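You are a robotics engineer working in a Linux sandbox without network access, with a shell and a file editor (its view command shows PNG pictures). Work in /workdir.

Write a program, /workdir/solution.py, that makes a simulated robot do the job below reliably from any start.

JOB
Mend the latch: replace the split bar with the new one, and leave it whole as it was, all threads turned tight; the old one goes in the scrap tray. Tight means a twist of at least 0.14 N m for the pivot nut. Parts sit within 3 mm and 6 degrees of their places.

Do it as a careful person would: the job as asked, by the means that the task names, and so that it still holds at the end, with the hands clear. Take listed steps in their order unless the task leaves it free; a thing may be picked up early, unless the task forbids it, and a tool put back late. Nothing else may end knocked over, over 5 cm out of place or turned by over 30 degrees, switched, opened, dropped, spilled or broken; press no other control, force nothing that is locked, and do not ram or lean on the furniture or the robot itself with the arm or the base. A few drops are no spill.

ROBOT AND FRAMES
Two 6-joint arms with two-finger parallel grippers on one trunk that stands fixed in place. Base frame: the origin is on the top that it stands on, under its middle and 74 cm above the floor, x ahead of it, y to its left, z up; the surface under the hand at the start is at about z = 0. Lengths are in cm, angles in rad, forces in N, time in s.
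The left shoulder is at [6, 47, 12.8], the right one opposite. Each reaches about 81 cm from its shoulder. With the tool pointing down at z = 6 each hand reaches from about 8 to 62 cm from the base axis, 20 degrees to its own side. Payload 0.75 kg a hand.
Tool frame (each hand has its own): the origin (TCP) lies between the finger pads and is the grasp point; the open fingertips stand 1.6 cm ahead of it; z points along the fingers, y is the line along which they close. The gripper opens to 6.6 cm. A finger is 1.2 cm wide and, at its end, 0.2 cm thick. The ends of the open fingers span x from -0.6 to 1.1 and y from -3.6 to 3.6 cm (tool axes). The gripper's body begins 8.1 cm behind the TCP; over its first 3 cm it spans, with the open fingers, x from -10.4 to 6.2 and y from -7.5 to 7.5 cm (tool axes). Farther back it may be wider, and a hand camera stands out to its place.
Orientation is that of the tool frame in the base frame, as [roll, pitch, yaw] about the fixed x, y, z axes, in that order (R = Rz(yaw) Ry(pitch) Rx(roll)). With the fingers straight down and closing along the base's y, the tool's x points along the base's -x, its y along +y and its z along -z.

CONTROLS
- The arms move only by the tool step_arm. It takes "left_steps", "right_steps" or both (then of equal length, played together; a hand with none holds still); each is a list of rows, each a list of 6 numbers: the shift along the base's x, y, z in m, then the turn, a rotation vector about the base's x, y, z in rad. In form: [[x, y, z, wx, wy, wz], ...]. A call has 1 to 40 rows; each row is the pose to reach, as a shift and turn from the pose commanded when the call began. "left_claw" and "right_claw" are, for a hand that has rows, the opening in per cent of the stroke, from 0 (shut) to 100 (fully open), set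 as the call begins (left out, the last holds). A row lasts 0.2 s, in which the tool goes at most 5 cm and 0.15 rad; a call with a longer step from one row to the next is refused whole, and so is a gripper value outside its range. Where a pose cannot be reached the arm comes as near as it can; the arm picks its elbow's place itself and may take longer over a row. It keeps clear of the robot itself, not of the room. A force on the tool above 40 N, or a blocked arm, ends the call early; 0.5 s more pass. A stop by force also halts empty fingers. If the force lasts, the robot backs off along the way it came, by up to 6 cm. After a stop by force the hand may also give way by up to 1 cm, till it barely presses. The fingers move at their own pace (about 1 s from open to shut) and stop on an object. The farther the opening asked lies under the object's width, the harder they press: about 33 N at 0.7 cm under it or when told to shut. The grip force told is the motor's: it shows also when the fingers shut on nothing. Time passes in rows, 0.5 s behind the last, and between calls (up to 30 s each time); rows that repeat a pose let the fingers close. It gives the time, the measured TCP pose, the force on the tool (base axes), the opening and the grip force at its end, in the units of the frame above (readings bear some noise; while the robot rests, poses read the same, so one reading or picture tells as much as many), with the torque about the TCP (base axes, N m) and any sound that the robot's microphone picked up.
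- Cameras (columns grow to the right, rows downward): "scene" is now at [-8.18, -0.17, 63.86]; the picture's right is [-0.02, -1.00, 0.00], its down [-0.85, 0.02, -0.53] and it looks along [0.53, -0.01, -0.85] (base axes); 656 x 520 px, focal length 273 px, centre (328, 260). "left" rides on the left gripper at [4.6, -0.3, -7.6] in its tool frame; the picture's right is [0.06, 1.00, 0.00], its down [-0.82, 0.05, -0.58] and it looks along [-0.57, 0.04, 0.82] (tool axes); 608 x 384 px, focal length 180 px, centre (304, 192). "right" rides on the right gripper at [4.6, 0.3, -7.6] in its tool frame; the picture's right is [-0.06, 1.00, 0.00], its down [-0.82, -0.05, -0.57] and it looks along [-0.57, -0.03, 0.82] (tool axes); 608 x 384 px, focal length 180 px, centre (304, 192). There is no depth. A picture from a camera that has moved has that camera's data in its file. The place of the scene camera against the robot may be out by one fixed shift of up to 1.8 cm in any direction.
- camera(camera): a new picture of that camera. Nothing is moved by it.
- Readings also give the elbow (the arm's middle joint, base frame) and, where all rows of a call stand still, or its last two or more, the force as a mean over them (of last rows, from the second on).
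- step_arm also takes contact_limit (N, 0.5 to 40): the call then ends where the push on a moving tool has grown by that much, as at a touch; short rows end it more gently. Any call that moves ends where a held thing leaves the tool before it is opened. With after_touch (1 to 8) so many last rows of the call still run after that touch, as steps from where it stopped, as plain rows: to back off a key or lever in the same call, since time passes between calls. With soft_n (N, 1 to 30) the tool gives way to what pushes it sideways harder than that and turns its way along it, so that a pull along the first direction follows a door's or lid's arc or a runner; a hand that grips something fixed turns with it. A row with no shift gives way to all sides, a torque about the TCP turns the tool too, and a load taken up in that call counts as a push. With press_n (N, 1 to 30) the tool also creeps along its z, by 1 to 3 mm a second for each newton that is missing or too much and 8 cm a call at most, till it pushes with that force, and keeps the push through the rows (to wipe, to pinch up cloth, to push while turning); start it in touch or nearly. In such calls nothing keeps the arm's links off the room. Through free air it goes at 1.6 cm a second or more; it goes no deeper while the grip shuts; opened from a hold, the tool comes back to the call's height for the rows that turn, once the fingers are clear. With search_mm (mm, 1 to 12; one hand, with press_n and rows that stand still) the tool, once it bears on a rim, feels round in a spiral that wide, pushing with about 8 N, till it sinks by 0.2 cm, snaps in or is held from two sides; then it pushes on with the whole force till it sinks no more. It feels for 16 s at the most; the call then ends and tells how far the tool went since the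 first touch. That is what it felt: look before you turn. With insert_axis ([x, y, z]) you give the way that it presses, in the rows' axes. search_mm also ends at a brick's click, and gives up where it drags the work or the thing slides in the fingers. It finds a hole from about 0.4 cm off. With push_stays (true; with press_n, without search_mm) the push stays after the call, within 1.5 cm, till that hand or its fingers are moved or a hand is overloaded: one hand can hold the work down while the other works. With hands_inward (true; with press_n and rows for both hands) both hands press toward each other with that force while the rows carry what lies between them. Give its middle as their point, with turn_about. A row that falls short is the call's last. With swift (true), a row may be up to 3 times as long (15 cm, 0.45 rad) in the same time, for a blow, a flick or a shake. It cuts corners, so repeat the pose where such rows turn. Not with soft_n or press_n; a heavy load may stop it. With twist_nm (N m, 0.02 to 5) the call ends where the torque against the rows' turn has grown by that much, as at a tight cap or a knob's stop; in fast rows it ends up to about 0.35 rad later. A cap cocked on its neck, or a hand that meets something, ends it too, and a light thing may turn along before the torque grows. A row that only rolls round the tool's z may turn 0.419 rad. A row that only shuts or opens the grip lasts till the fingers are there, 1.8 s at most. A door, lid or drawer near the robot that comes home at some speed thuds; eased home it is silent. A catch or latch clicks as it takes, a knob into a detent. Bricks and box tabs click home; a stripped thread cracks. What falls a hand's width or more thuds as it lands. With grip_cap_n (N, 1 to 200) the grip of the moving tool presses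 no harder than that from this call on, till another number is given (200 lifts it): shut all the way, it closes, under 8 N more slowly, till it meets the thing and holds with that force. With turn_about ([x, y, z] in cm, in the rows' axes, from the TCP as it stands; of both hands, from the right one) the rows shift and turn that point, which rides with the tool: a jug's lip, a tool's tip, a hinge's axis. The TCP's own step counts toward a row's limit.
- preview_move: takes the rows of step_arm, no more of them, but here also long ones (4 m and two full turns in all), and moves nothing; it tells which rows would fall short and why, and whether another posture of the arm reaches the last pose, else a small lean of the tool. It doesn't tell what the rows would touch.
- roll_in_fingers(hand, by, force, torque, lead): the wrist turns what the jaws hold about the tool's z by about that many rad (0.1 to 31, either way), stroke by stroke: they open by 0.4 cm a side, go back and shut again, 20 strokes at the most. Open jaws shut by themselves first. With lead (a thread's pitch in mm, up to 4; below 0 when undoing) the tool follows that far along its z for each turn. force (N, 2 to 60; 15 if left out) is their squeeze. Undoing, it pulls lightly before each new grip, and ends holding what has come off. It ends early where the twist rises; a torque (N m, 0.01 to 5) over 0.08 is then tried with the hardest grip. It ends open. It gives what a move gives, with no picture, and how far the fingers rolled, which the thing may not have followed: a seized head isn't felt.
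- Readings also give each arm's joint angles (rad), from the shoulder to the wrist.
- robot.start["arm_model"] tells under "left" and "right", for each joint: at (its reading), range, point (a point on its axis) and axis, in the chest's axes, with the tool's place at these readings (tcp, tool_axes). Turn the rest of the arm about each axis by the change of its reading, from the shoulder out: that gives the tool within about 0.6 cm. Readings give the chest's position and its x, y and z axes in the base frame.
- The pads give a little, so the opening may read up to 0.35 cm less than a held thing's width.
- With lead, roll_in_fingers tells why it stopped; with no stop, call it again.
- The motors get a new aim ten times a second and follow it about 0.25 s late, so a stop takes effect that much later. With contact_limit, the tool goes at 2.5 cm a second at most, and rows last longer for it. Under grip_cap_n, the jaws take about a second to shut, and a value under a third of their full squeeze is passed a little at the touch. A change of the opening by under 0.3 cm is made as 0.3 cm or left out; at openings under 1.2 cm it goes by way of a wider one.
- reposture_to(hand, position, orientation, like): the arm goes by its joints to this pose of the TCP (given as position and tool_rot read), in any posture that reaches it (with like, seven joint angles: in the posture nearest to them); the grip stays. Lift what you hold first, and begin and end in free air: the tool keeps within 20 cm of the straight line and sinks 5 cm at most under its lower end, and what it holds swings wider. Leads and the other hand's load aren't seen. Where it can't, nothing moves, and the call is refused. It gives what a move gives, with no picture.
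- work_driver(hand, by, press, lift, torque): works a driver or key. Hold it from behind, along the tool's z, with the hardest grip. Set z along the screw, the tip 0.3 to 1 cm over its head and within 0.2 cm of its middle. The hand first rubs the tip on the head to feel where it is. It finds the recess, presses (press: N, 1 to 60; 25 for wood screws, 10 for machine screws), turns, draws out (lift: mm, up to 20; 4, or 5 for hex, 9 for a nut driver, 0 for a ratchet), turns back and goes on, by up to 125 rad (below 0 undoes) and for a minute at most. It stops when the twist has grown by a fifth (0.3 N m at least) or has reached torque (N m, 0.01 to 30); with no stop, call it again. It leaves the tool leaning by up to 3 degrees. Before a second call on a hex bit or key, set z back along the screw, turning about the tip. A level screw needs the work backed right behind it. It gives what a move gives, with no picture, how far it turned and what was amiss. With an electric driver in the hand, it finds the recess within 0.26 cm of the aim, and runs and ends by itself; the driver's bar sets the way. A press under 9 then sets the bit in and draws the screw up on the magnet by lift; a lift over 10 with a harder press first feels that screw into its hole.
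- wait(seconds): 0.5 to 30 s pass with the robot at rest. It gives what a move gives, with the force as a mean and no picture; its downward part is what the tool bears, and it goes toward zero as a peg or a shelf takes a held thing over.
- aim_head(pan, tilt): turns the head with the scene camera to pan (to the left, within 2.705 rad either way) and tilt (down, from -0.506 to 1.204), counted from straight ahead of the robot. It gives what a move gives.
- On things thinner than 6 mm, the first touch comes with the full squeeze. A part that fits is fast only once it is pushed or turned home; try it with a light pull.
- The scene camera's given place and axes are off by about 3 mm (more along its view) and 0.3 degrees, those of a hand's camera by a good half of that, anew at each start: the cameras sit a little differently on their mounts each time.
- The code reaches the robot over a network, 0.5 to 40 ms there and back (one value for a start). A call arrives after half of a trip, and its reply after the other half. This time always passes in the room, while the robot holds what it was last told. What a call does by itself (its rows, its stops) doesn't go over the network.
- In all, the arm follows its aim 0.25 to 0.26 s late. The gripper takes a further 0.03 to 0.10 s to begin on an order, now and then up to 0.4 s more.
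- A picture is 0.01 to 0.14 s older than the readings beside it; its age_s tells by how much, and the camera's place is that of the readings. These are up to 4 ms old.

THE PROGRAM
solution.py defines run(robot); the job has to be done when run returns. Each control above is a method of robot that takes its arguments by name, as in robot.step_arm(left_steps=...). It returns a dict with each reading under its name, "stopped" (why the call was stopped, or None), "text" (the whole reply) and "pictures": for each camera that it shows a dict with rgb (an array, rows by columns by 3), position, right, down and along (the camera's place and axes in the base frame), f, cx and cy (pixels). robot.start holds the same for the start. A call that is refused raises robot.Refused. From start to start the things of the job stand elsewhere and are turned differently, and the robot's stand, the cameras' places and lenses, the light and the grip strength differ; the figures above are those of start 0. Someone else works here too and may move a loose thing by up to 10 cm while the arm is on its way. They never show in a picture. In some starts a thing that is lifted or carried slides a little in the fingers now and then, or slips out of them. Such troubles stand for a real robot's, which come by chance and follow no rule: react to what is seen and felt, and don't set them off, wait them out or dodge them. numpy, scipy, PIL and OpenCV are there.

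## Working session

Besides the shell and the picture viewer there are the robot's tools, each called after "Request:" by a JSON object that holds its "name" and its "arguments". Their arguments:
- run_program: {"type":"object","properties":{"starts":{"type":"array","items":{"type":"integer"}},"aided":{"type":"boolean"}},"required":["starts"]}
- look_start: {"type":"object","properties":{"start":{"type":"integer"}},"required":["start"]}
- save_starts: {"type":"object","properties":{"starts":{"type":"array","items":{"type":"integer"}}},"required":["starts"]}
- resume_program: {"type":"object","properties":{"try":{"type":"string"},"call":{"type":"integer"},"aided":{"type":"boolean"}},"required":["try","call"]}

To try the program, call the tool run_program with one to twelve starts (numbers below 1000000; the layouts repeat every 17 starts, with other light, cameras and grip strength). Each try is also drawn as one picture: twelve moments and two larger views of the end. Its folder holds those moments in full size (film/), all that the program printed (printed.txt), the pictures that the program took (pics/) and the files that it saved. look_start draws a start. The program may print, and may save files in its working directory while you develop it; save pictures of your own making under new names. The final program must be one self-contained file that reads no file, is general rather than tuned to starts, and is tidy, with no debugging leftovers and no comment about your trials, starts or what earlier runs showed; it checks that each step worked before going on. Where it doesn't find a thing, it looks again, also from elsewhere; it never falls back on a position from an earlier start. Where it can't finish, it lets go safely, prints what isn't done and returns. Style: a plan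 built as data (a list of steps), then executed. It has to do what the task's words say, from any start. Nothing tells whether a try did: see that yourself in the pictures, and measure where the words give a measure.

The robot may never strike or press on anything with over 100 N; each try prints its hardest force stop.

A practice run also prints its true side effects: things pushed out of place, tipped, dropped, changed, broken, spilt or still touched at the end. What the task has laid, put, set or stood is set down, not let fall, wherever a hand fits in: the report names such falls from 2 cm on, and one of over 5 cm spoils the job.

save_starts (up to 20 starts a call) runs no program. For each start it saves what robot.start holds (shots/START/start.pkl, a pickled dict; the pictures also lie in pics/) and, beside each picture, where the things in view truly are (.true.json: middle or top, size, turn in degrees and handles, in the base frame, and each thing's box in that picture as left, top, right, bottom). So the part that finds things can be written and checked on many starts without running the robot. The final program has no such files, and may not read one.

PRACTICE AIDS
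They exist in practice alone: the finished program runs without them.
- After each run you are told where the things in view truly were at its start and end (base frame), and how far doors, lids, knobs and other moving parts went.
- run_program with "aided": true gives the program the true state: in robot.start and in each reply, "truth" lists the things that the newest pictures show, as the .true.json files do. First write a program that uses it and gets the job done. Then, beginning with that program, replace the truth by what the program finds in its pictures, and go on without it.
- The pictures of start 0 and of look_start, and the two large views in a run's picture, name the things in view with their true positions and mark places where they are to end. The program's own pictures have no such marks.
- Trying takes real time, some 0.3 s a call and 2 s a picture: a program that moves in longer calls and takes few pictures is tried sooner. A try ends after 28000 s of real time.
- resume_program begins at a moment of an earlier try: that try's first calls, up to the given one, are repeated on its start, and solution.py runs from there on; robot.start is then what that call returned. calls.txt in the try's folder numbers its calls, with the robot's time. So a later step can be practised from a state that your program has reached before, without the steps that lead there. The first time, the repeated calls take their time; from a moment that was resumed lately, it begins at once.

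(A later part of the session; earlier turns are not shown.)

```bash
cd /workdir && cat src/d_arms.py src/e_bench.py
```

```text
# ---------------------------------------------------------------- arms

JOINTS = [0, 1, 3, 4, 5, 6]
PLAY = np.array([0.0045, 0.011, 0.007, 0.0015, 0.002, 0.0045])  # lag of each joint under friction
SAG = -0.021  # the tool's pitch lags its command by this much under gravity
STROKE = 6.6
WRIST_LENGTH = 20.0
FULL_REACH = 58.5
ROLL_LIMIT = 2.85
BEARING = 7.0  # N: an upright force over this is more than the joints' friction


class Mishap(Exception):
    """Something went otherwise than planned."""


def downward(x, y, z, yaw):
    """A tool pose with the fingers down; at yaw 0 the hand's camera is on the -x side."""
    return flat(x, y, z, yaw) @ pose(rotation=np.diag([-1.0, 1.0, -1.0]))


def difference(goal, start):
    return np.concatenate([goal[:3, 3] - start[:3, 3], rotvec(goal @ inverse(start))])


def displaced(frame, change):
    return pose(frame[:3, 3] + change[:3], rotation(change[3:]) @ frame[:3, :3])


class Hand:
    """One arm. Poses given to it are true ones: `error` leads from the read pose to the true."""

    def __init__(self, robot, name):
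        self.robot, self.name = robot, name
        self.side = 1 if name == "left" else -1
        self.model = robot.start["arm_model"][name]
        self.chest = pose(robot.start["chest position"], np.transpose(robot.start["chest axes"]))
        self.shoulder = apply(self.chest, self.model["point"][1])
        self.note(robot.start)
        self.mount = inverse(self.read) @ Picture(robot.start["pictures"][name]).camera
        self.mount_error = np.zeros(3)
        self.error = np.zeros(6)
        self.sighted = False
        self.slack = np.zeros(6)
        self.held = self.hold = None
        self.heard = ""

    def note(self, reply):
        self.read = pose(reply[self.name + "_position"],
                         Rotation.from_euler("xyz", reply[self.name + "_tool_rot"]).as_matrix())
        self.angles = np.array(reply[self.name + "_joint angles"])[JOINTS]
        self.width = reply[self.name + "_width"]
        self.force = np.array(reply[self.name + "_wrist_force"])
        self.torque = np.array(reply[self.name + "_ft_torque"])

    @property
    def tool(self):
        return displaced(self.read, self.error)

    @property
    def camera(self):
        return self.tool @ shifted(self.mount, self.mount_error)

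    @property
    def emptied(self):
        return self.held is not None and self.width < 1.2

    def picture(self):
        picture = Picture(self.robot.camera(camera=self.name)["pictures"][self.name])
        self.read = picture.camera @ inverse(self.mount)
        picture.camera = self.camera
        return picture

    def fingers(self):
        return [(model, self.tool @ pose((0, side * self.width / 2, 0)))
                for side, model in FINGERS.items()]

    def kinematics(self, angles):
        """The tool's pose and the Jacobian at these joint angles."""
        frame, axes, points = self.chest, [], []
        for joint, angle in zip(JOINTS, angles):
            axis, point = np.array(self.model["axis"][joint]), self.model["point"][joint]
            axes.append(frame[:3, :3] @ axis)
            points.append(apply(frame, point))
            frame = frame @ turned(np.eye(4), axis * (angle - self.model["at"][joint]), point)
        tool = frame @ pose(self.model["tcp"], np.transpose(self.model["tool_axes"]))
        return tool, np.hstack([np.cross(axes, tool[:3, 3] - points), axes]).T

    def bearing(self, point):
        return np.arctan2(*(point - self.shoulder)[1::-1])

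    def roll(self, tool):
        """How far the wrist is turned from its middle at this pose, seen from above."""
        return wrap(heading(tool) - np.pi - self.bearing(tool[:3, 3]))

    def strain(self, tool):
        """Zero for an easy pose, over one for a pose out of reach."""
        stretch = norm(apply(displaced(tool, -self.error), (0, 0, -WRIST_LENGTH)) - self.shoulder)
        return max(0, 1 + (stretch - FULL_REACH) / 8, 1 + (abs(self.roll(tool)) - ROLL_LIMIT) / 0.2)

    def path(self, start, goal, pivot=(0, 0, 0), stride=2.5, swing=0.12):
        """Poses that take a point of the tool straight to its goal, within the wrist's range."""
        spin = (self.roll(goal) - self.roll(start)
                + self.bearing(goal[:3, 3]) - self.bearing(start[:3, 3]))
        lean = rotvec(inverse(flat(0, 0, 0, spin)) @ goal @ inverse(start))
        origin = apply(start, pivot)
        shift = apply(goal, pivot) - origin
        angle = abs(spin) + norm(lean)
        count = int(max((norm(shift) + angle * norm(pivot)) / stride, angle / swing)) + 1
        return [shifted(turned(turned(start, lean * part, origin), UP * spin * part, origin),
                        shift * part) for part in np.arange(1, count + 1) / count]

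    @staticmethod
    def aim(tool, jacobian, slack):
        """The command under which the arm rests at this pose."""
        return displaced(tool, jacobian @ (slack * PLAY) + (0, 0, 0, *SAG * jacobian[3:, 4]))

    def command(self, rows, opening=None, **options):
        """Play rows of shifts and turns; tell why they were stopped, if so."""
        options[self.name + "_steps"] = (np.array(rows) / (100, 100, 100, 1, 1, 1)).tolist()
        if opening is not None:
            options[self.name + "_claw"] = float(np.clip(100 * opening / STROKE, 0, 100))
        reply, before = self.robot.step_arm(**options), self.angles
        self.note(reply)
        self.slack = np.where(np.abs(self.angles - before) > 0.3 * PLAY,
                              np.sign(self.angles - before), self.slack)
        self.heard += " ".join(line for line in reply["text"].splitlines() if "heard" in line)
        if self.emptied:
            raise Mishap(f"the {self.held} slipped out of the {self.name} hand")
        return reply["stopped"]

    def follow(self, path, opening=None, **options):
        """Go through these poses, leading each joint by its play; tell why it stopped, if so."""
        while path:
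            angles, slack = self.angles, self.slack
            model, jacobian = self.kinematics(angles)
            offset, aim = difference(self.read, model), self.aim(self.read, jacobian, slack)
            rows = []
            while path and len(rows) < 38 and not (rows and norm(rows[-1][3:]) > 2.8):
                goal, before = displaced(path.pop(0), -self.error), angles
                for _ in range(2):
                    change = np.linalg.solve(jacobian, difference(goal, displaced(model, offset)))
                    angles = angles + np.clip(change, -0.3, 0.3)
                    model, jacobian = self.kinematics(angles)
                slack = np.where(np.abs(angles - before) > 0.15 * PLAY, np.sign(angles - before), slack)
                rows.append(difference(self.aim(goal, jacobian, slack), aim))
            rows = self.eased(rows)
            stopped = self.command(rows + rows[-1:], opening, **options)
            lag = (angles - self.angles) / PLAY
            self.slack = np.zeros(6) if stopped else np.clip(slack + lag, -1, 1)
            if stopped or norm(difference(goal, self.read)[:3]) > 4:
                return stopped or "it fell short"
        return None

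    @staticmethod
    def eased(rows):
        """The rows with any step that is too long for one row cut down to size."""
        result, last = [], np.eye(4)
        for row in rows:
            step = difference(displaced(np.eye(4), row), last)
            last = displaced(last, step / max(1, norm(step[:3]) / 4.8, norm(step[3:]) / 0.148))
            result.append(difference(last, np.eye(4)))
        return result

    def move(self, goal, opening=None, stride=2.5, **options):
        return self.follow(self.path(self.tool, goal, stride=stride), opening, **options)

    def settle(self, goal, tolerance):
        """Close in on a pose nearby, but without bearing down on anything."""
        for _ in range(5):
            if self.force[2] > BEARING:
                goal = raised(goal, self.tool[2, 3])
            miss = difference(goal, self.tool)
            if max(norm(miss[:3] * (1, 1, 0.6)), 8 * norm(miss[3:])) < tolerance:
                return
            if self.move(goal):
                raise Mishap(f"the {self.name} hand met something")

    def approach(self, goal):
        """Come down to a pose nearby, each time from the same side, so that friction repeats."""
        jacobian = self.kinematics(self.angles)[1]
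        descent = np.linalg.solve(jacobian, (0, 0, -1, 0, 0, 0))
        sense = np.where(descent > 0, 1, -1)
        run_up = jacobian @ (-sense * np.maximum(1.2 * np.abs(descent), 4 * PLAY))
        for _ in range(5):
            change = difference(goal, self.tool) + jacobian @ ((sense - self.slack) * PLAY)
            self.command(self.eased([change + run_up * part
                                     for part in (1, 1, 1, 0.7, 0.4, 0.2, 0.05, 0, 0)]))
            self.slack = sense
            miss = difference(goal, self.tool)
            if max(norm(miss[:3] * (1, 1, 0.6)), 15 * norm(miss[3:])) < 0.14:
                return

    def lower(self, goal, beyond, force):
        """Go down to a pose, and beyond it till something is touched; tell the height over the pose.

        A stop on the way may be no more than the joints' friction turning round, so it is tried again.
        """
        for _ in range(3):
            stopped = self.move(shifted(goal, -UP * beyond), stride=0.5, contact_limit=force)
            height = (self.tool - goal)[2, 3]
            if not stopped or height < 0.4:
                break
        return height

    def shove(self, direction, reach):
        """Push sideways and let off again with the wrist alone, which has the least friction."""
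        wrist = self.kinematics(self.angles)[1][:, 3:5]
        row = wrist @ np.linalg.solve(wrist[:2], direction) * reach
        self.command([row * part for part in (0.2, 0.4, 0.6, 0.8, 1, 1, 0.5, 0.1)])

    def press(self, force, draw):
        """Push down with this force and let off; the soft arm would push outward, so it draws in."""
        row = np.append(rotation(UP * self.bearing(self.tool[:3, 3]))[:, 0] * draw, (0, 0, 0))
        self.command(np.outer(np.linspace(0, -1, 20), row), press_n=force, insert_axis=[0, 0, -1])
        self.command(np.outer([0.3, 0.6, 0.8] + [1] * 5, row), press_n=1, insert_axis=[0, 0, -1])

    def jaws(self, opening, **options):
        self.command(np.zeros((1, 6)), opening, **options)

    def spin(self, angle, pace=0.4, **options):
        """Turn the last joint alone, anticlockwise from above; tell why it stopped, if so."""
        axis = -self.aim(self.read, self.kinematics(self.angles)[1], self.slack)[:3, 2]
        calls = int(abs(angle) / pace / 39) + 1
        count = int(abs(angle) / calls / pace) + 1
        rows = [[0, 0, 0, *(axis * angle / calls * (k + 1) / count)] for k in range(count)]
        for _ in range(calls):
            stopped = self.command(rows, **options)
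            if stopped:
                return stopped
        return None

# ---------------------------------------------------------------- the bench and what lies on it

BOARD_TOP = 2.2
BARS = ("old bar", "new bar")
SEATS = {"old bar": flat(0, 0, BOARD_TOP), "new bar": flat(0, 0, BOARD_TOP),
         "staple": flat(0.62, -16, BOARD_TOP), "nut": flat(0, 0, 3.68)}
WIDTHS = {"old bar": 2.8, "new bar": 2.8, "staple": 2.4, "nut": 3.2}
LEAST_OUTLINE = {"board": 60, "tray": 50, "old bar": 40, "new bar": 40,
                 "staple": 18, "nut": 10, "tipped staple": 18, "tipped nut": 10}
TRAVEL_HEIGHT = 11.0
HEAD_AIMS = [(0.0, 1.0), (0.4, 1.15), (-0.4, 1.15), (0.0, 0.8)]
LOOKOUTS = [(30, 10), (30, -10), (18, 25), (18, -25), (36, 30), (36, -30)]


def middle(name):
    """The pose of the middle of a thing's underside, in its own frame."""
    corners = MODELS[name].corners
    return flat(*(corners.min(0) + corners.max(0))[:2] / 2)


def turnings(name, place):
    """The poses in which a thing looks the same as in this one."""
    count = {"nut": 12, "staple": 2, "tray": 2}.get(name, 1)
    return [place @ flat(0, 0, 0, 2 * np.pi * k / count) for k in range(count)]


def nearest_turning(name, place, reference):
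    return min(turnings(name, place), key=lambda one: norm(difference(one, reference)[3:]))


def levelled(name, place):
    """The pose without the lean that a thing can't have at rest: only a bar's end may lie higher."""
    spot = place @ middle(name)
    slope = np.arcsin(spot[2, 1]) if name in BARS else 0
    lean = pose(rotation=rotation((slope, 0, 0)))
    return flat(*spot[:3, 3], heading(spot)) @ lean @ inverse(middle(name))


def footprint(name, place, height=0.6, spacing=1.5):
    """Points all over a thing, at this height above its underside."""
    xs, ys = (np.linspace(low, high, int((high - low) / spacing) + 2) for low, high in
              zip(MODELS[name].corners.min(0)[:2], MODELS[name].corners.max(0)[:2]))
    return apply(place, [(x, y, height) for x in xs for y in ys])


def distances(points, things):
    """About how far each point is from the things."""
    least = np.full(points.shape[:-1], np.inf)
    for model, place in things:
        local = apply(inverse(place), points)
        for solid in model.solids:
            least = np.minimum(least, (local @ solid.planes[:, :3].T + solid.planes[:, 3]).max(-1))
    return least


def clearance(points, things):
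    return distances(points, things).min()


def dropped(name, spot, things):
    """The pose in which a part's middle comes to rest on the things, from a spot on the bench."""
    points = footprint(name, inverse(middle(name)), 0, 0.6)
    levels = np.arange(0, 7, 0.1)[:, None]
    blocked = distances(apply(spot, points) + (levels[..., None] + 0.3) * UP, things) < 0.3
    ground = (levels * blocked).max(0)
    slopes = np.linspace(-0.3, 0.3, 31) if name in BARS else [0]
    height, slope = min(((ground - slope * points[:, 1]).max(), slope) for slope in slopes)
    return spot @ pose(UP * height, rotation((slope, 0, 0)))


def spreads(shift, rise, lean, yaw):
    return (shift, shift, rise, lean * DEG, lean * DEG, yaw * DEG)


def likelier(first, second):
    """The first fit, unless the picture bears out the second much better."""
    return second if second.support > first.support + 0.15 else first


class Bench:
    """Where things are believed to be, and the looking that keeps the belief true."""

    def __init__(self, robot):
        self.robot = robot
        self.hands = [Hand(robot, "left"), Hand(robot, "right")]
        self.places = {}
        self.last_seen = {}
        self.fitted = {"old bar", "staple", "nut"}
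        self.scene_error = np.eye(4)

    def holder(self, name):
        return next((hand for hand in self.hands if hand.held == name), None)

    def place(self, name):
        hand = self.holder(name)
        return hand.tool @ hand.hold if hand else self.places[name]

    def on_board(self, name):
        """A part's pose in the board's frame."""
        return inverse(self.places["board"]) @ self.place(name)

    def unseated(self, name):
        """How far a part is from its seat: across, and upward."""
        miss = (self.on_board(name) - SEATS[name])[:3, 3]
        return norm(miss[:2]), miss[2]

    def things(self, *but):
        return [(MODELS[name], self.place(name)) for name in self.places if name not in but]

    def forget(self, name):
        self.last_seen[name] = self.places.pop(name)
        self.fitted.discard(name)

    def park(self, hand):
        goal = downward(24, 36 * hand.side, 25, 0)
        if norm(difference(goal, hand.tool)[:3]) > 4:
            above = raised(hand.tool, TRAVEL_HEIGHT + 2)
            if hand.follow(hand.path(hand.tool, above) + hand.path(above, goal, stride=4)):
                raise Mishap(f"the {hand.name} hand did not get back")

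    def travel(self, hand, goal, opening=None):
        """Take the empty hand up, across and down to a pose, with the other one out of the way."""
        for other in self.hands:
            if other is not hand:
                self.park(other)
        corners = [hand.tool, raised(hand.tool, TRAVEL_HEIGHT), raised(goal, TRAVEL_HEIGHT), goal]
        path = [frame for a, b in zip(corners, corners[1:]) for frame in hand.path(a, b, stride=3.5)]
        if hand.follow(path, opening):
            raise Mishap(f"the {hand.name} hand did not get through")

    # Checking what is expected in a hand's picture.

    def sight_board(self, hand, picture):
        """Learn from the board where the hand truly is; tell whether the board was seen."""
        board = self.places["board"]
        with_hand = hand.fingers() + ([(MODELS[hand.held], self.place(hand.held))] if hand.held else [])
        searches = [(spreads(0.35, 0.3, 1.2, 1.2), 50)] if hand.sighted else []
        found = Fit(None)
        for spread, least_outline in searches + [(spreads(1.0, 0.8, 3, 3), 100)]:
            if found.support < 0.85:
                trial = fit(picture, MODELS["board"], board, pose(hand.tool[:3, 3]), spread,
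                            with_hand, self.things("board", hand.held))
                found = likelier(found, trial) if trial.extent > least_outline else found
        if found.support < (0.55 if found.extent > 90 else 0.65):
            return False
        hand.error = difference(board @ inverse(found.pose) @ hand.tool, hand.read)
        hand.sighted = True
        picture.camera = hand.camera
        return True

    def sight_held(self, hand, picture):
        """Learn how the held part lies in the fingers; tell whether it was seen."""
        name = hand.held
        droop = 4 if name in BARS else 1
        found = Fit(None)
        for spread in ((0.25, 0.15, 0.15, 0.8 * DEG, droop * DEG, 1 * DEG),
                       (0.9, 0.2, 0.6, 1.5 * DEG, (4 + droop) * DEG, 1.5 * DEG)):
            if found.support < 0.85:
                found = likelier(found, fit(picture, MODELS[name], self.place(name), hand.tool,
                                            spread, hand.fingers() + self.things(name)))
        if found.support < 0.5:
            return False
        hand.hold = inverse(hand.tool) @ found.pose
        return True

    def sight_part(self, hand, name, doubt=1.0):
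        """Take a picture and learn where a loose thing lies; tell how far it was from the belief."""
        picture = hand.picture()
        rise, lean = (0.12, 0.5) if self.sight_board(hand, picture) else (0.5, 1.5)
        guess = levelled(name, self.places[name])
        pivot, others = guess @ middle(name), hand.fingers() + self.things(name)
        found = fit(picture, MODELS[name], guess, pivot,
                    spreads(0.7 * doubt, rise, lean, 3.5 * doubt), others)
        if found.support < 0.85:
            found = likelier(found, fit(picture, MODELS[name], guess, pivot,
                                        spreads(1.2, 0.8, 4, 6), others))
        if found.support < (0.6 if name in self.fitted else 0.8):
            found = likelier(found, self.best_match(picture, name, hand))
        if found.support < 0.6:
            self.forget(name)
            raise Mishap(f"the {name} is not where it was")
        self.places[name] = nearest_turning(name, found.pose, guess)
        return np.linalg.norm(apply(self.places[name] - guess, MODELS[name].corners), axis=1).max()

    # Searching.

    def restings(self, picture, name, x, y, yaw):
        """Where a thing's middle may be that seems to lie here on the bench: on it, or on something."""
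        eye = picture.camera[:3, 3]
        yield flat(x, y, 0, yaw)
        for level in (1.2, 2.6, 4.2) if name in SEATS else ():
            spot = flat(*(eye + ((x, y, 1) - eye) * (1 - level / (eye[2] - 1)))[:2], 0, yaw)
            rest = dropped(name, spot, self.things(name))
            if -0.9 < rest[2, 3] - level < 0.9:
                yield rest

    def best_match(self, picture, name, hand=None):
        """The likeliest pose of a thing anywhere in a picture."""
        model, resting = MODELS[name], inverse(middle(name))
        others = self.things(name) + (hand.fingers() if hand else [])
        riders = [(MODELS[part], SEATS[part]) for part in sorted(self.fitted) if name == "board"]
        spread = spreads(1, 0.5, 2, 4) if hand else spreads(1, 1 if riders else 0.2, 0.4, 2)

        def better(best, pivot):
            found = fit(picture, model, pivot @ resting, pivot, spread, others,
                        [(part, pivot @ resting @ seat) for part, seat in riders])
            if name in BARS:
                found.support += hole_support(picture, model, found.pose, others)
            enough = found.extent > LEAST_OUTLINE[name] * (1 if hand else 0.4)
            return found if enough and found.support > best.support else best

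        best = Fit(None)
        for x, y, yaw in candidates(picture, model, resting, others, riders, 3):
            for turn in (0,) if name in ("nut", "staple", "tray") else (0, np.pi):
                for pivot in self.restings(picture, name, x, y, yaw + turn):
                    best = better(best, pivot)
            if best.support > 0.85:
                break
        if name in BARS and best.support > 0:
            # A bar looks much alike when it is turned end for end about its knob or its middle.
            for pivot in [best.pose @ about @ flat(0, 0, 0, np.pi) @ inverse(about) @ middle(name)
                          for about in (flat(*KNOB), middle(name))]:
                best = better(best, pivot)
        return best

    def overview(self, aim):
        """A picture from the head, with the empty hands out of the way."""
        for hand in self.hands:
            if not any(one.held for one in self.hands):
                self.park(hand)
        self.robot.aim_head(pan=aim[0], tilt=aim[1])
        picture = Picture(self.robot.camera(camera="scene")["pictures"]["scene"])
        picture.camera = self.scene_error @ picture.camera
        return picture

    def close_view(self, spot):
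        """The nearer hand and its picture of the bench round a spot."""
        hand = self.hands[0 if spot[1] > 0 else 1]
        toward = np.array([*spot, 0]) - hand.shoulder * (1, 1, 0)
        stand = hand.shoulder + toward * np.clip(norm(toward) + 5, 22, 50) / norm(toward)
        self.travel(hand, downward(*stand[:2], 20, hand.bearing(stand)), STROKE)
        picture = hand.picture()
        self.sight_board(hand, picture)
        return hand, picture

    def views(self, name):
        """Pictures from one place after another, each with the hand that took it."""
        busy = [hand for hand in self.hands if hand.held]
        if name in self.last_seen:
            spot = (self.last_seen[name] @ middle(name))[:2, 3]
            yield (busy[0], busy[0].picture()) if busy else self.close_view(spot)
        for aim in HEAD_AIMS[:3]:
            yield None, self.overview(aim)
        for spot in [] if busy else LOOKOUTS:
            yield self.close_view(spot)

    def locate(self, name):
        """Search for a thing, unless its place is known."""
        if name in self.places:
            return
        for hand, picture in self.views(name):
            found = self.best_match(picture, name, hand)
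            if found.support > 0.72:
                before = self.last_seen.get(name, found.pose)
                self.places[name] = nearest_turning(name, found.pose, before)
                if name in SEATS and self.unseated(name)[0] < 0.5 and self.unseated(name)[1] < 2.2:
                    self.fitted.add(name)
                return
        raise Mishap(f"the {name} is nowhere to be seen")

    def survey(self):
        """Find the latch board, which gives the frame for all else, then the tray and the new bar."""
        for aim in HEAD_AIMS:
            if "board" not in self.places:
                found = self.best_match(self.overview(aim), "board")
                if found.support > 0.7:
                    board = flat(*found.pose[:2, 3], 0, heading(found.pose))
                    self.scene_error = pose(-UP * found.pose[2, 3])
                    self.places = {"board": board,
                                   **{name: board @ SEATS[name] for name in sorted(self.fitted)}}
        if "board" not in self.places:
            raise Mishap("the latch is nowhere to be seen")
        self.locate("tray")
        self.locate("new bar")
```

```bash
cd /workdir && cat src/f_routes.py src/g_skills.py src/h_plan.py
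```

```text
# ---------------------------------------------------------------- grips and routes

CARRY_HEIGHT = {"old bar": 7.0, "new bar": 7.0, "staple": 5.6, "nut": 5.4}
OPENINGS = {"old bar": 4.3, "new bar": 4.3, "staple": 3.9, "nut": 5.4}
NUT_GRIP = 2.7  # so high the fingertips stay clear of the nut's flange
HOLE_GRIP = 0.5  # held farther from its hole, a bar tilts and jams on the stud


def bar_grip(along, yaw=-np.pi / 2):
    """A grip this far from the hole; at the default yaw the camera looks along the bar at the hole."""
    return downward(0, -along, 1.85, yaw)


def grips(name, purpose):
    """Tool poses in a part's frame by which to "mount" or just "move" it, best first."""
    if name == "nut":
        return [downward(0, 0, NUT_GRIP, turn * np.pi / 4) for turn in range(8)]
    if name == "staple":
        return [downward(0, 0, 3.3, yaw) for yaw in (0, np.pi)]
    if purpose == "move":
        return [bar_grip(along, yaw) for along in (13, 16, 8, 19, 5, 22)
                for yaw in (-np.pi / 2, np.pi / 2)]
    return [bar_grip(HOLE_GRIP)]


class Router:
    """Chooses hands, grips and ways by which the parts can be moved."""

    def __init__(self, bench):
        self.bench = bench
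        self.failed_grips = []

    def crowding(self, points):
        """How far points reach toward the robot itself, or past the latch where tall things stand."""
        local = apply(inverse(self.bench.places["board"]), points)
        depths = [np.minimum(local[:, 0] - 10, local[:, 1] + 34), local[:, 1] - 16,
                  7 - np.hypot(*points[:, :2].T)]
        depths += [16 - np.hypot(*(points - hand.shoulder)[:, :2].T) for hand in self.bench.hands]
        return max(0, np.max(depths))

    def effort(self, hand, name, place, grip):
        """How awkward it is to hold a part so at this place; infinite where it can't be done."""
        tool = place @ grip
        strain = hand.strain(raised(place, CARRY_HEIGHT[name]) @ grip)
        if strain > 1:
            return np.inf
        outside = [(x * (0.7 + 0.25 * rise), y * (OPENINGS[name] / 2 + 0.3 + 0.4 * rise), 1.6 - rise)
                   for x in (-1, 0, 1) for y in (-1, 1) for rise in (0.9, 1.7, 2.5)]
        room = clearance(apply(tool, outside), self.bench.things(name))
        trunk = np.hypot(*apply(tool, [(-10.4, 0, 0), (0, 0, 0), (6.2, 0, 0)])[:, :2].T).min()
        return (strain ** 2 + 0.03 * abs(hand.roll(tool))
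                + 10 * max(0, 0.6 - room) + 0.3 * max(0, 11 - trunk) + max(0, 12 - norm(tool[:2, 3])))

    def takings(self, name, source, purpose):
        """The cost, hand and grip of each way to take a part that lies here."""
        return [(self.effort(hand, name, source, grip) + 0.1 * rank * (name != "nut")
                 + 0.4 * self.failed_grips.count((hand, grip.tobytes())), hand, grip)
                for hand in self.bench.hands for rank, grip in enumerate(grips(name, purpose))]

    def best_leg(self, name, source, takings, targets):
        """The cost, hand, grip and target of the easiest way to move a part in one go."""
        best = (np.inf, None, None, None)
        for taking, hand, grip in takings:
            for target in targets if taking < best[0] else ():
                cost = (taking + self.effort(hand, name, target, grip)
                        + 0.15 * abs(hand.roll(target @ grip) - hand.roll(source @ grip))
                        + 0.01 * norm((target @ grip - source @ grip)[:3, 3]))
                if cost < best[0]:
                    best = (cost, hand, grip, target)
        return best

    def free_spots(self, name):
        """Poses on the bench in front of the latch where a part can be laid, each with a cost."""
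        others = self.bench.things(name)
        for x, y, turn in np.ndindex(5, 11, 18):
            place = flat(14 + 3 * x, 4 * y - 20, 0, turn * np.pi / 9) @ inverse(middle(name))
            points = footprint(name, place)
            room = clearance(points, others) if self.crowding(points - (2, 0, 0)) == 0 else 0
            if room > 1.2:
                yield place, 1.5 + max(0, 3 - room)

    def next_leg(self, name, targets, purpose, stopovers=0):
        """Hand, grip and target for a part's next move; the target is a stopover if one is needed.

        Each stopover that was made already counts against a further one.
        """
        source, hand = self.bench.place(name), self.bench.holder(name)
        if hand:
            grip = inverse(hand.hold)
            any_way = [(0, hand, grip)]
            miss = difference(grip, bar_grip(HOLE_GRIP))
            at_hole = norm(miss[:2]) < 1.5 and norm(miss[3:]) < 0.2
            direct = any_way if at_hole or purpose != "mount" or name not in BARS else []
        else:
            any_way = self.takings(name, source, "mount" if name in self.bench.fitted else "move")
            direct = self.takings(name, source, purpose) if purpose == "mount" else any_way
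        best = self.best_leg(name, source, direct, targets)
        for spot, extra in self.free_spots(name) if best[0] > 3 else ():
            extra += 4 * stopovers
            cost, *leg = self.best_leg(name, source, any_way, [spot])
            if cost + extra < best[0]:
                if targets:
                    cost += self.best_leg(name, spot, self.takings(name, spot, purpose), targets)[0]
                best = (cost + extra, *leg) if cost + extra < best[0] else best
        if best[0] == np.inf:
            raise Mishap(f"no hand can move the {name} from where it is")
        return best[1:]

    def route(self, hand, goal):
        """Tool poses that carry the held part level to a pose, turning it where there is room."""
        centre = hand.hold @ middle(hand.held)
        underside, others = footprint(hand.held, hand.hold, 0), self.bench.things(hand.held)
        start, end = hand.tool, goal @ inverse(hand.hold)
        first, last = (start @ centre)[:3, 3], (end @ centre)[:3, 3]

        def through(corners):
            return [tool for a, b in zip(corners, corners[1:])
                    for tool in hand.path(a, b, centre[:3, 3], 2)]

        def room(path):
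            return clearance(np.vstack([apply(tool, underside) for tool in path]), others)

        def cost(path):
            return (sum(self.crowding(apply(tool, underside)) ** 2 + 100 * max(0, hand.strain(tool) - 1)
                        for tool in path) + 0.02 * len(path) + max(0, 1.5 - room(path)))

        ways = [[start, end]]
        for x, part in np.ndindex(4, 5):
            via = first + (last - first) * part / 4
            via[0] = 20 + 4.5 * x
            ways.append([start, shifted(start, via - first), shifted(end, via - last), end])
        way = min(ways, key=lambda corners: cost(through(corners)))
        for _ in range(10):
            if room(through(way)) < 0.5:
                way = [shifted(corner, UP * 0.5) for corner in way]
        return through([start] + way)

# ---------------------------------------------------------------- handling

SWING = 5.7 * DEG  # here the bar is out from under the keeper, and still short of the staple's pin
SWEEP = 2.75  # the wrist turns the nut from this far on one side to as far on the other
STROKE_RISE = 0.11  # how far the nut travels in one such sweep
NUT_FREE = 4.4  # the height of the nut's underside where the thread ends


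class Handler(Bench):
    """Taking, carrying, laying and fitting parts."""

    def __init__(self, robot):
        super().__init__(robot)
        self.router = Router(self)

    def look(self, hand):
        """At the latch: learn where the hand and what it holds truly are."""
        picture = hand.picture()
        if not self.sight_board(hand, picture):
            raise Mishap("the latch board is not in sight")
        if hand.held and not self.sight_held(hand, picture):
            raise Mishap(f"the {hand.held} is not in sight")

    def nut_grip(self, hand, roll, height):
        """The tool's pose on the nut at this height on the stud, with the wrist at this turn."""
        stud = self.places["board"][:3, 3]
        return downward(*stud[:2], height + NUT_GRIP, hand.bearing(stud) + roll)

    def true_up(self, hand):
        """Look at the board with the wrist at three turns; what turns along is the camera's error."""
        axes, errors = [], []
        self.travel(hand, self.nut_grip(hand, 0, 9), OPENINGS["nut"])
        for roll in (-2.1, 2.1, 0):
            hand.spin(roll - hand.roll(hand.tool))
            self.look(hand)
            axes.append(hand.tool[:3, :3])
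            errors.append(hand.error[:3].copy())
        hand.error[:3] = np.mean(errors, axis=0)
        hand.mount_error = np.einsum("nij,ni->j", axes, errors - hand.error[:3]) / len(axes)

    def make_sure(self, hand, name, doubt):
        """See that a part is still about where the hand is heading."""
        if name in self.fitted:
            self.look(hand)
        elif self.sight_part(hand, name, doubt) > 1 + 2.5 * doubt:
            raise Mishap(f"the {name} has moved")

    def take(self, hand, name, grip):
        """Look at a part on the way down to it, and shut the fingers on it.

        A bar droops in a shallow grip, so the fingers go down till they touch what it lies on.
        """
        self.router.failed_grips.append((hand, grip.tobytes()))
        if name == "nut" and not hand.mount_error.any():
            self.true_up(hand)
        self.travel(hand, shifted(self.places[name] @ grip, UP * 6), OPENINGS[name])
        self.make_sure(hand, name, 1.0)
        hand.settle(shifted(self.places[name] @ grip, UP * 3.5), 0.25)
        self.make_sure(hand, name, 0.4)
        height = hand.lower(self.places[name] @ grip, 0.9 if name in BARS else 0, 12)
        if height > 0.8:
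            raise Mishap(f"the fingers met something on their way to the {name}")
        if name in BARS:
            self.places[name] = shifted(self.places[name], UP * height)
        self.grasp(hand, name, grip)
        self.router.failed_grips.clear()

    def grasp(self, hand, name, grip):
        """Shut the fingers, which centres the part between them and squares it to the pads."""
        if name == "nut":
            hand.approach(self.places[name] @ grip)
        hand.jaws(0)
        if abs(hand.width / WIDTHS[name] - 1) > 0.18:
            hand.jaws(OPENINGS[name])
            raise Mishap(f"the fingers did not get hold of the {name}")
        miss = difference(inverse(hand.tool) @ self.places[name] @ grip, np.eye(4))
        hand.held, hand.hold = name, displaced(np.eye(4), miss * (1, 0, 1, 0, 1, 0)) @ inverse(grip)

    def release(self, hand, rise=0.0):
        name = hand.held
        self.places[name], hand.held = self.place(name), None
        hand.jaws(OPENINGS[name])
        if rise and hand.move(shifted(hand.tool, UP * rise)):
            raise Mishap(f"the fingers did not come clear of the {name}")

    def bring(self, hand, place, tolerance):
        """Close in on a pose for the held part."""
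        hand.settle(place @ inverse(hand.hold), tolerance)

    def lift(self, hand):
        """Raise the held part straight up to its carrying height, and hold it level."""
        name, start = hand.held, hand.tool
        rise = CARRY_HEIGHT[name] - self.place(name)[2, 3]
        if rise > 0.5 and (hand.move(shifted(start, UP * rise), stride=0.6, contact_limit=20)
                           or hand.force[2] < -1.5 * BEARING):
            hand.move(start, stride=0.6)
            self.release(hand)
            raise Mishap(f"the {name} is caught")
        self.fitted.discard(name)
        for _ in range(3):
            picture = hand.picture()
            self.sight_board(hand, picture)
            if not self.sight_held(hand, picture):
                raise Mishap(f"the {name} is not in sight")
            place = self.place(name)
            if apply(place, MODELS[name].corners)[:, 2].min() > CARRY_HEIGHT[name] - 1.3:
                return
            level = flat(*place[:2, 3], CARRY_HEIGHT[name], heading(place))
            hand.move(level @ inverse(hand.hold), contact_limit=20)
        raise Mishap(f"the {name} does not come free")

    def carry(self, hand, target):
        """Take the held part to above a pose."""
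        if hand.follow(self.router.route(hand, raised(target, CARRY_HEIGHT[hand.held]))):
            raise Mishap(f"the {hand.held} did not get through")

    def lay(self, hand, target):
        """Set the held part down, let go, and see how it lies."""
        name = hand.held
        picture = hand.picture()
        self.sight_board(hand, picture)
        self.sight_held(hand, picture)
        self.bring(hand, shifted(target, UP * 3), 0.3)
        if hand.lower(target @ inverse(hand.hold), 0.9, 8) > 0.8:
            raise Mishap(f"something is in the way of the {name}")
        spot = self.place(name) @ middle(name)
        self.release(hand, 5)
        self.places[name] = flat(*spot[:2, 3], target[2, 3], heading(spot)) @ inverse(middle(name))
        self.sight_part(hand, name, 0.6)

    def fetch(self, name, targets, purpose):
        """Bring a part to above one of the targets, by a stopover if need be; give hand and target."""
        self.locate(name)
        for stopovers in range(3):
            hand = self.holder(name)
            if not hand:
                hand, grip, _ = self.router.next_leg(name, targets, purpose, stopovers)
                self.take(hand, name, grip)
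            if name in self.fitted and name == "nut":
                self.unscrew(hand)
            elif name in self.fitted and name in BARS:
                self.swing(hand, SWING)
            self.lift(hand)
            target = self.router.next_leg(name, targets, purpose, stopovers)[2]
            self.carry(hand, target)
            if any(target is one for one in targets):
                return hand, target
            self.lay(hand, target)
        raise Mishap(f"the {name} could not be brought to its place")

    def swing(self, hand, angle):
        """Turn the held bar about the stud."""
        for _ in range(5):
            self.look(hand)
            miss = angle - heading(self.on_board(hand.held))
            if abs(miss) < 0.5 * DEG:
                return
            if self.nudge(hand, miss):
                break
        raise Mishap(f"the {hand.held} does not swing")

    def nudge(self, hand, angle):
        goal = turned(hand.tool, UP * angle, self.places["board"][:3, 3])
        return hand.follow(hand.path(hand.tool, goal, swing=0.02))

    def insert(self, hand, seat, rim, slack):
        """Work the held part down its stud or pins, whose tops stand `rim` above its seat."""
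        self.look(hand)
        self.bring(hand, shifted(seat, UP * (rim + 1.2)), 0.5)
        self.look(hand)
        hand.approach(shifted(seat, UP * (rim + 0.45)) @ inverse(hand.hold))
        aim, shoves, way = hand.tool[2, 3], 0, np.zeros(2)
        while shoves < 7 and aim > (seat @ inverse(hand.hold))[2, 3] - 1.5:
            if hand.tool[2, 3] - aim < 0.27:
                hand.command([[0, 0, -0.125, 0, 0, 0], [0, 0, -0.25, 0, 0, 0]])
                aim -= 0.25
                continue
            self.look(hand)
            place = self.place(hand.held)
            miss = difference(seat, place)
            if miss[2] > -slack and norm(miss[:2]) < 0.3:
                return
            jammed = hand.held in BARS and miss[2] > -1 and norm(miss[3:5]) > 1.5 * DEG
            if jammed and shoves % 2:
                hand.move(turned(hand.tool, miss[3:], place[:3, 3]))
            else:
                way = miss[:2] - 0.12 * way
                way /= norm(way)
                hand.shove(way, 0.7 + 0.12 * shoves)
            shoves += 1
        raise Mishap(f"the {hand.held} does not go on")

    def comes_off(self, hand):
        """Try the held part with a light pull."""
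        height = hand.tool[2, 3]
        for _ in range(3):
            hand.command(np.zeros((5, 6)), press_n=4, insert_axis=[0, 0, 1])
            if hand.tool[2, 3] - height > 0.7:
                return True
            if hand.force[2] < -9:
                break
        return False

    def regrip(self, hand, roll, height):
        """Let go of the nut, turn the wrist back and take hold again."""
        self.release(hand, 0.8)
        hand.spin(roll - hand.roll(hand.tool))
        grip = grips("nut", "move")[0]
        self.places["nut"] = self.nut_grip(hand, roll, height) @ inverse(grip)
        self.grasp(hand, "nut", grip)

    def unscrew(self, hand):
        """Turn the held nut back, sweep by sweep, till it lifts off."""
        height = self.place("nut")[2, 3]
        for _ in range(14):
            angle = SWEEP - hand.roll(hand.tool)
            hand.spin(angle)
            height = min(height + STROKE_RISE * angle / (2 * SWEEP), NUT_FREE)
            if height > NUT_FREE - 0.25 and self.comes_off(hand):
                return
            self.regrip(hand, -SWEEP, height)
        raise Mishap("the nut does not come off")

    # After a mishap.

    def put_down(self, hand):
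        """Get a part out of the fingers: on a free spot if it can be carried, else where it is."""
        name = hand.held
        try:
            if name not in self.fitted:
                self.lift(hand)
                spot = self.router.next_leg(name, [], "move")[2]
                self.carry(hand, spot)
                self.lay(hand, spot)
        except Mishap:
            if hand.held and not hand.emptied:
                hand.move(shifted(hand.tool, -UP * hand.tool[2, 3]), stride=0.5, contact_limit=10)
        if hand.held:
            self.release(hand)
            if name not in self.fitted:
                self.forget(name)

    def recover(self, let_go):
        """Note what has slipped away, lay down what is held if so asked, and raise the empty hands."""
        for hand in self.hands:
            if hand.emptied:
                name = hand.held
                self.release(hand)
                self.forget(name)
            if hand.held and let_go:
                self.put_down(hand)
            if not hand.held and hand.tool[2, 3] < TRAVEL_HEIGHT - 1:
                hand.move(raised(hand.tool, TRAVEL_HEIGHT))

# ---------------------------------------------------------------- the job

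ASIDE = {"nut": flat(-4.4, 2.4, BOARD_TOP), "staple": flat(-5.4, -13, BOARD_TOP, np.pi / 2)}
TRAY_FLOOR = 0.4
TRAY_HALF = np.array([4.9, 14.9])
AJAR = 2.3 * DEG  # here the bar lies midway between the staple's legs
TIGHT = 0.14  # N m
WRIST_FRICTION = 0.12  # N m


class Mender(Handler):
    """The steps of the job. Each checks its result, and can be begun again after a mishap."""

    def put_aside(self, name):
        hand, target = self.fetch(name, turnings(name, self.places["board"] @ ASIDE[name]), "move")
        self.lay(hand, target)

    def in_tray(self):
        place = inverse(self.places["tray"]) @ self.place("old bar")
        points = footprint("old bar", place, 0)
        return np.all(np.abs(points[:, :2]) < TRAY_HALF + 0.5) and points[:, 2].max() < 2

    def scrap(self):
        self.locate("tray")
        self.locate("old bar")
        if self.holder("old bar") or not self.in_tray():
            bed = flat(0, 0, TRAY_FLOOR)
            targets = [place @ inverse(middle("old bar"))
                       for place in turnings("tray", self.places["tray"] @ bed)]
            hand, target = self.fetch("old bar", targets, "move")
            target = inverse(self.places["tray"]) @ target
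            if self.sight_part(hand, "tray") > 4:
                raise Mishap("the tray has moved")
            self.lay(hand, self.places["tray"] @ target)
        if not self.in_tray():
            raise Mishap("the old bar does not lie in the tray")

    def check_seated(self, hand, name, play):
        """Look at a part that was let go on the latch, and make sure that it is in its place."""
        self.sight_part(hand, name, 0.3)
        across, upward = self.unseated(name)
        if across > 0.5:
            self.fitted.discard(name)
        if across > 0.35 or upward > play:
            raise Mishap(f"the {name} does not sit in its place")

    def fit_bar(self):
        seat = self.places["board"] @ SEATS["new bar"] @ flat(0, 0, 0, SWING)
        hand, _ = self.fetch("new bar", [seat], "mount")
        self.insert(hand, seat, rim=2.5, slack=0.2)
        self.fitted.add("new bar")
        hand.command([[0, 0, 0.5, 0, 0, 0]])
        self.swing(hand, AJAR)
        self.release(hand, 5)
        self.check_seated(hand, "new bar", 0.4)

    def bar_off(self, angle):
        return abs(heading(self.on_board("new bar")) - angle)

    def turn_bar(self, angle, beyond=0.0):
        """Swing the new bar on its stud to an angle, and lean on it a little beyond if so asked."""
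        hand = self.holder("new bar")
        if not hand:
            takings = [(self.router.effort(one, "new bar", self.places["new bar"], grip), one, grip)
                       for one in self.hands for grip in (bar_grip(5.5), bar_grip(7))]
            _, hand, grip = min(takings, key=lambda taking: taking[0])
            self.take(hand, "new bar", grip)
        self.swing(hand, angle)
        if beyond:
            self.nudge(hand, beyond)
        self.release(hand, 5)
        self.check_seated(hand, "new bar", 0.4)

    def fit_staple(self):
        self.locate("new bar")
        if self.holder("new bar") or self.bar_off(AJAR) > 1.6 * DEG:
            if self.holder("staple"):
                self.put_aside("staple")
            self.turn_bar(AJAR)
        hand, seat = self.fetch("staple", [self.places["board"] @ SEATS["staple"]], "mount")
        self.sight_part(hand, "new bar", 0.3)
        if self.bar_off(AJAR) > 2 * DEG:
            raise Mishap("the new bar lies in the way of the staple")
        hand.heard = ""
        self.insert(hand, seat, rim=1.25, slack=0.8)
        self.fitted.add("staple")
        self.release(hand, 3)
        self.places["staple"] = seat
        self.check_seated(hand, "staple", 0.9)
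        self.snap_home(hand, seat)
        self.check_seated(hand, "staple", 0.4)

    def snap_home(self, hand, seat):
        """Press on the staple with the shut fingertips till it is heard to snap on."""
        grip = min(grips("staple", "mount"),
                   key=lambda one: abs(hand.roll(seat @ one) - hand.roll(hand.tool)))
        hand.jaws(0)
        for force, draw in ((25, 1.5), (28, 2.2), (28, 0.7)):
            hand.settle(shifted(seat @ grip, UP * 1.9), 0.3)
            hand.press(force, draw)
            hand.move(shifted(seat @ grip, UP * 4))
            if hand.heard.rfind("snap") > hand.heard.rfind("pop"):
                hand.jaws(OPENINGS["staple"])
                return
        raise Mishap("the staple does not snap home")

    def close_latch(self):
        self.locate("new bar")
        self.turn_bar(0, -1 * DEG)
        if self.bar_off(0) > 0.8 * DEG:
            raise Mishap("the latch is not closed")

    def start_nut(self):
        tip = flat(*self.places["board"][:2, 3], NUT_FREE)
        hand, _ = self.fetch("nut", turnings("nut", tip), "mount")
        hand.move(self.nut_grip(hand, SWEEP, NUT_FREE + 1.4))
        self.insert(hand, tip @ flat(0, 0, 0, heading(self.place("nut"))), rim=0.3, slack=0.15)
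        self.fitted.add("nut")
        hand.spin(-SWEEP - hand.roll(hand.tool), 0.2)
        if self.comes_off(hand):
            self.fitted.discard("nut")
            raise Mishap("the nut does not catch its thread")

    def wind_home(self, hand):
        """Turn the nut on in small steps; tell the twist with which it came up tight, if it did."""
        twists = []
        while len(twists) < 16 and hand.roll(hand.tool) > -ROLL_LIMIT + 0.04:
            hand.spin(-0.04)
            twists.append(hand.torque[2] - WRIST_FRICTION)
            if twists[-1] > 2.5 * TIGHT:
                return twists[-1]
        if len(twists) == 16 and np.median(twists[-6:]) > 1.2 * TIGHT:
            return max(twists)
        return None

    def tighten_nut(self):
        self.locate("nut")
        if "nut" not in self.fitted:
            self.start_nut()
        hand = self.holder("nut")
        if not hand:
            hand, grip, _ = self.router.next_leg("nut", turnings("nut", self.places["nut"]), "mount")
            self.take(hand, "nut", grip)
        home = SEATS["nut"][2, 3]
        height = np.clip(self.place("nut")[2, 3], home, NUT_FREE - STROKE_RISE)
        for _ in range(12):
            self.regrip(hand, SWEEP, height)
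            stopped = hand.spin(-SWEEP - hand.roll(hand.tool), 0.145, twist_nm=0.08)
            height = max(home, height - STROKE_RISE)
            twist = stopped and self.wind_home(hand)
            if twist:
                print(f"The pivot nut took a twist of {twist:.2f} N m.")
                break
        else:
            self.start_nut()
            raise Mishap("the nut did not come up tight, and was started anew")
        self.release(hand, 5)
        self.places["nut"] = self.places["board"] @ SEATS["nut"]
        self.sight_part(hand, "nut", 0.3)
        if self.unseated("nut")[1] > 0.3:
            self.start_nut()
            raise Mishap("the nut was cocked, and was started anew")

    def inspect(self):
        """Look at the latch and into the tray once more, and take the hands away."""
        for name in ("new bar", "staple", "nut", "tray", "old bar"):
            self.locate(name)
        hand, _ = self.close_view((self.places["board"] @ middle("board"))[:2, 3])
        for name in ("staple", "nut", "new bar"):
            self.check_seated(hand, name, 0.4)
        if self.bar_off(0) > 1.0 * DEG:
            self.close_latch()
            self.tighten_nut()
            raise Mishap("the latch had come open, and was closed again")
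        for hand in self.hands:
            self.park(hand)


PLAN = [
    ("find the latch, the tray and the new bar", Mender.survey, ()),
    ("unscrew the pivot nut and lay it aside", Mender.put_aside, ("nut",)),
    ("pull the staple off and lay it aside", Mender.put_aside, ("staple",)),
    ("lay the split bar in the scrap tray", Mender.scrap, ()),
    ("set the new bar on the stud", Mender.fit_bar, ()),
    ("press the staple back on", Mender.fit_staple, ()),
    ("close the latch", Mender.close_latch, ()),
    ("start the pivot nut on its thread", Mender.start_nut, ()),
    ("turn the pivot nut tight", Mender.tighten_nut, ()),
    ("look the work over and take the hands clear", Mender.inspect, ()),
]
ATTEMPTS = 8


def succeeds(mender, action, *arguments):
    try:
        action(mender, *arguments)
        return True
    except (Mishap, mender.robot.Refused) as mishap:
        print("Mishap:", mishap)
        return False


def carry_out(mender, action, arguments):
    """Try a step till it works; every third time, begin again with empty hands."""
    for attempt in range(1, ATTEMPTS + 1):
        if succeeds(mender, action, *arguments):
            return True
        succeeds(mender, Mender.recover, attempt % 3 == 0)
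    return False


def run(robot):
    mender = Mender(robot)
    for number, (title, action, arguments) in enumerate(PLAN):
        if not carry_out(mender, action, arguments):
            succeeds(mender, Mender.recover, True)
            for hand in mender.hands:
                succeeds(mender, Mender.park, hand)
            print("Not done:", "; ".join(step[0] for step in PLAN[number:]))
            return
        print("Done:", title)
```

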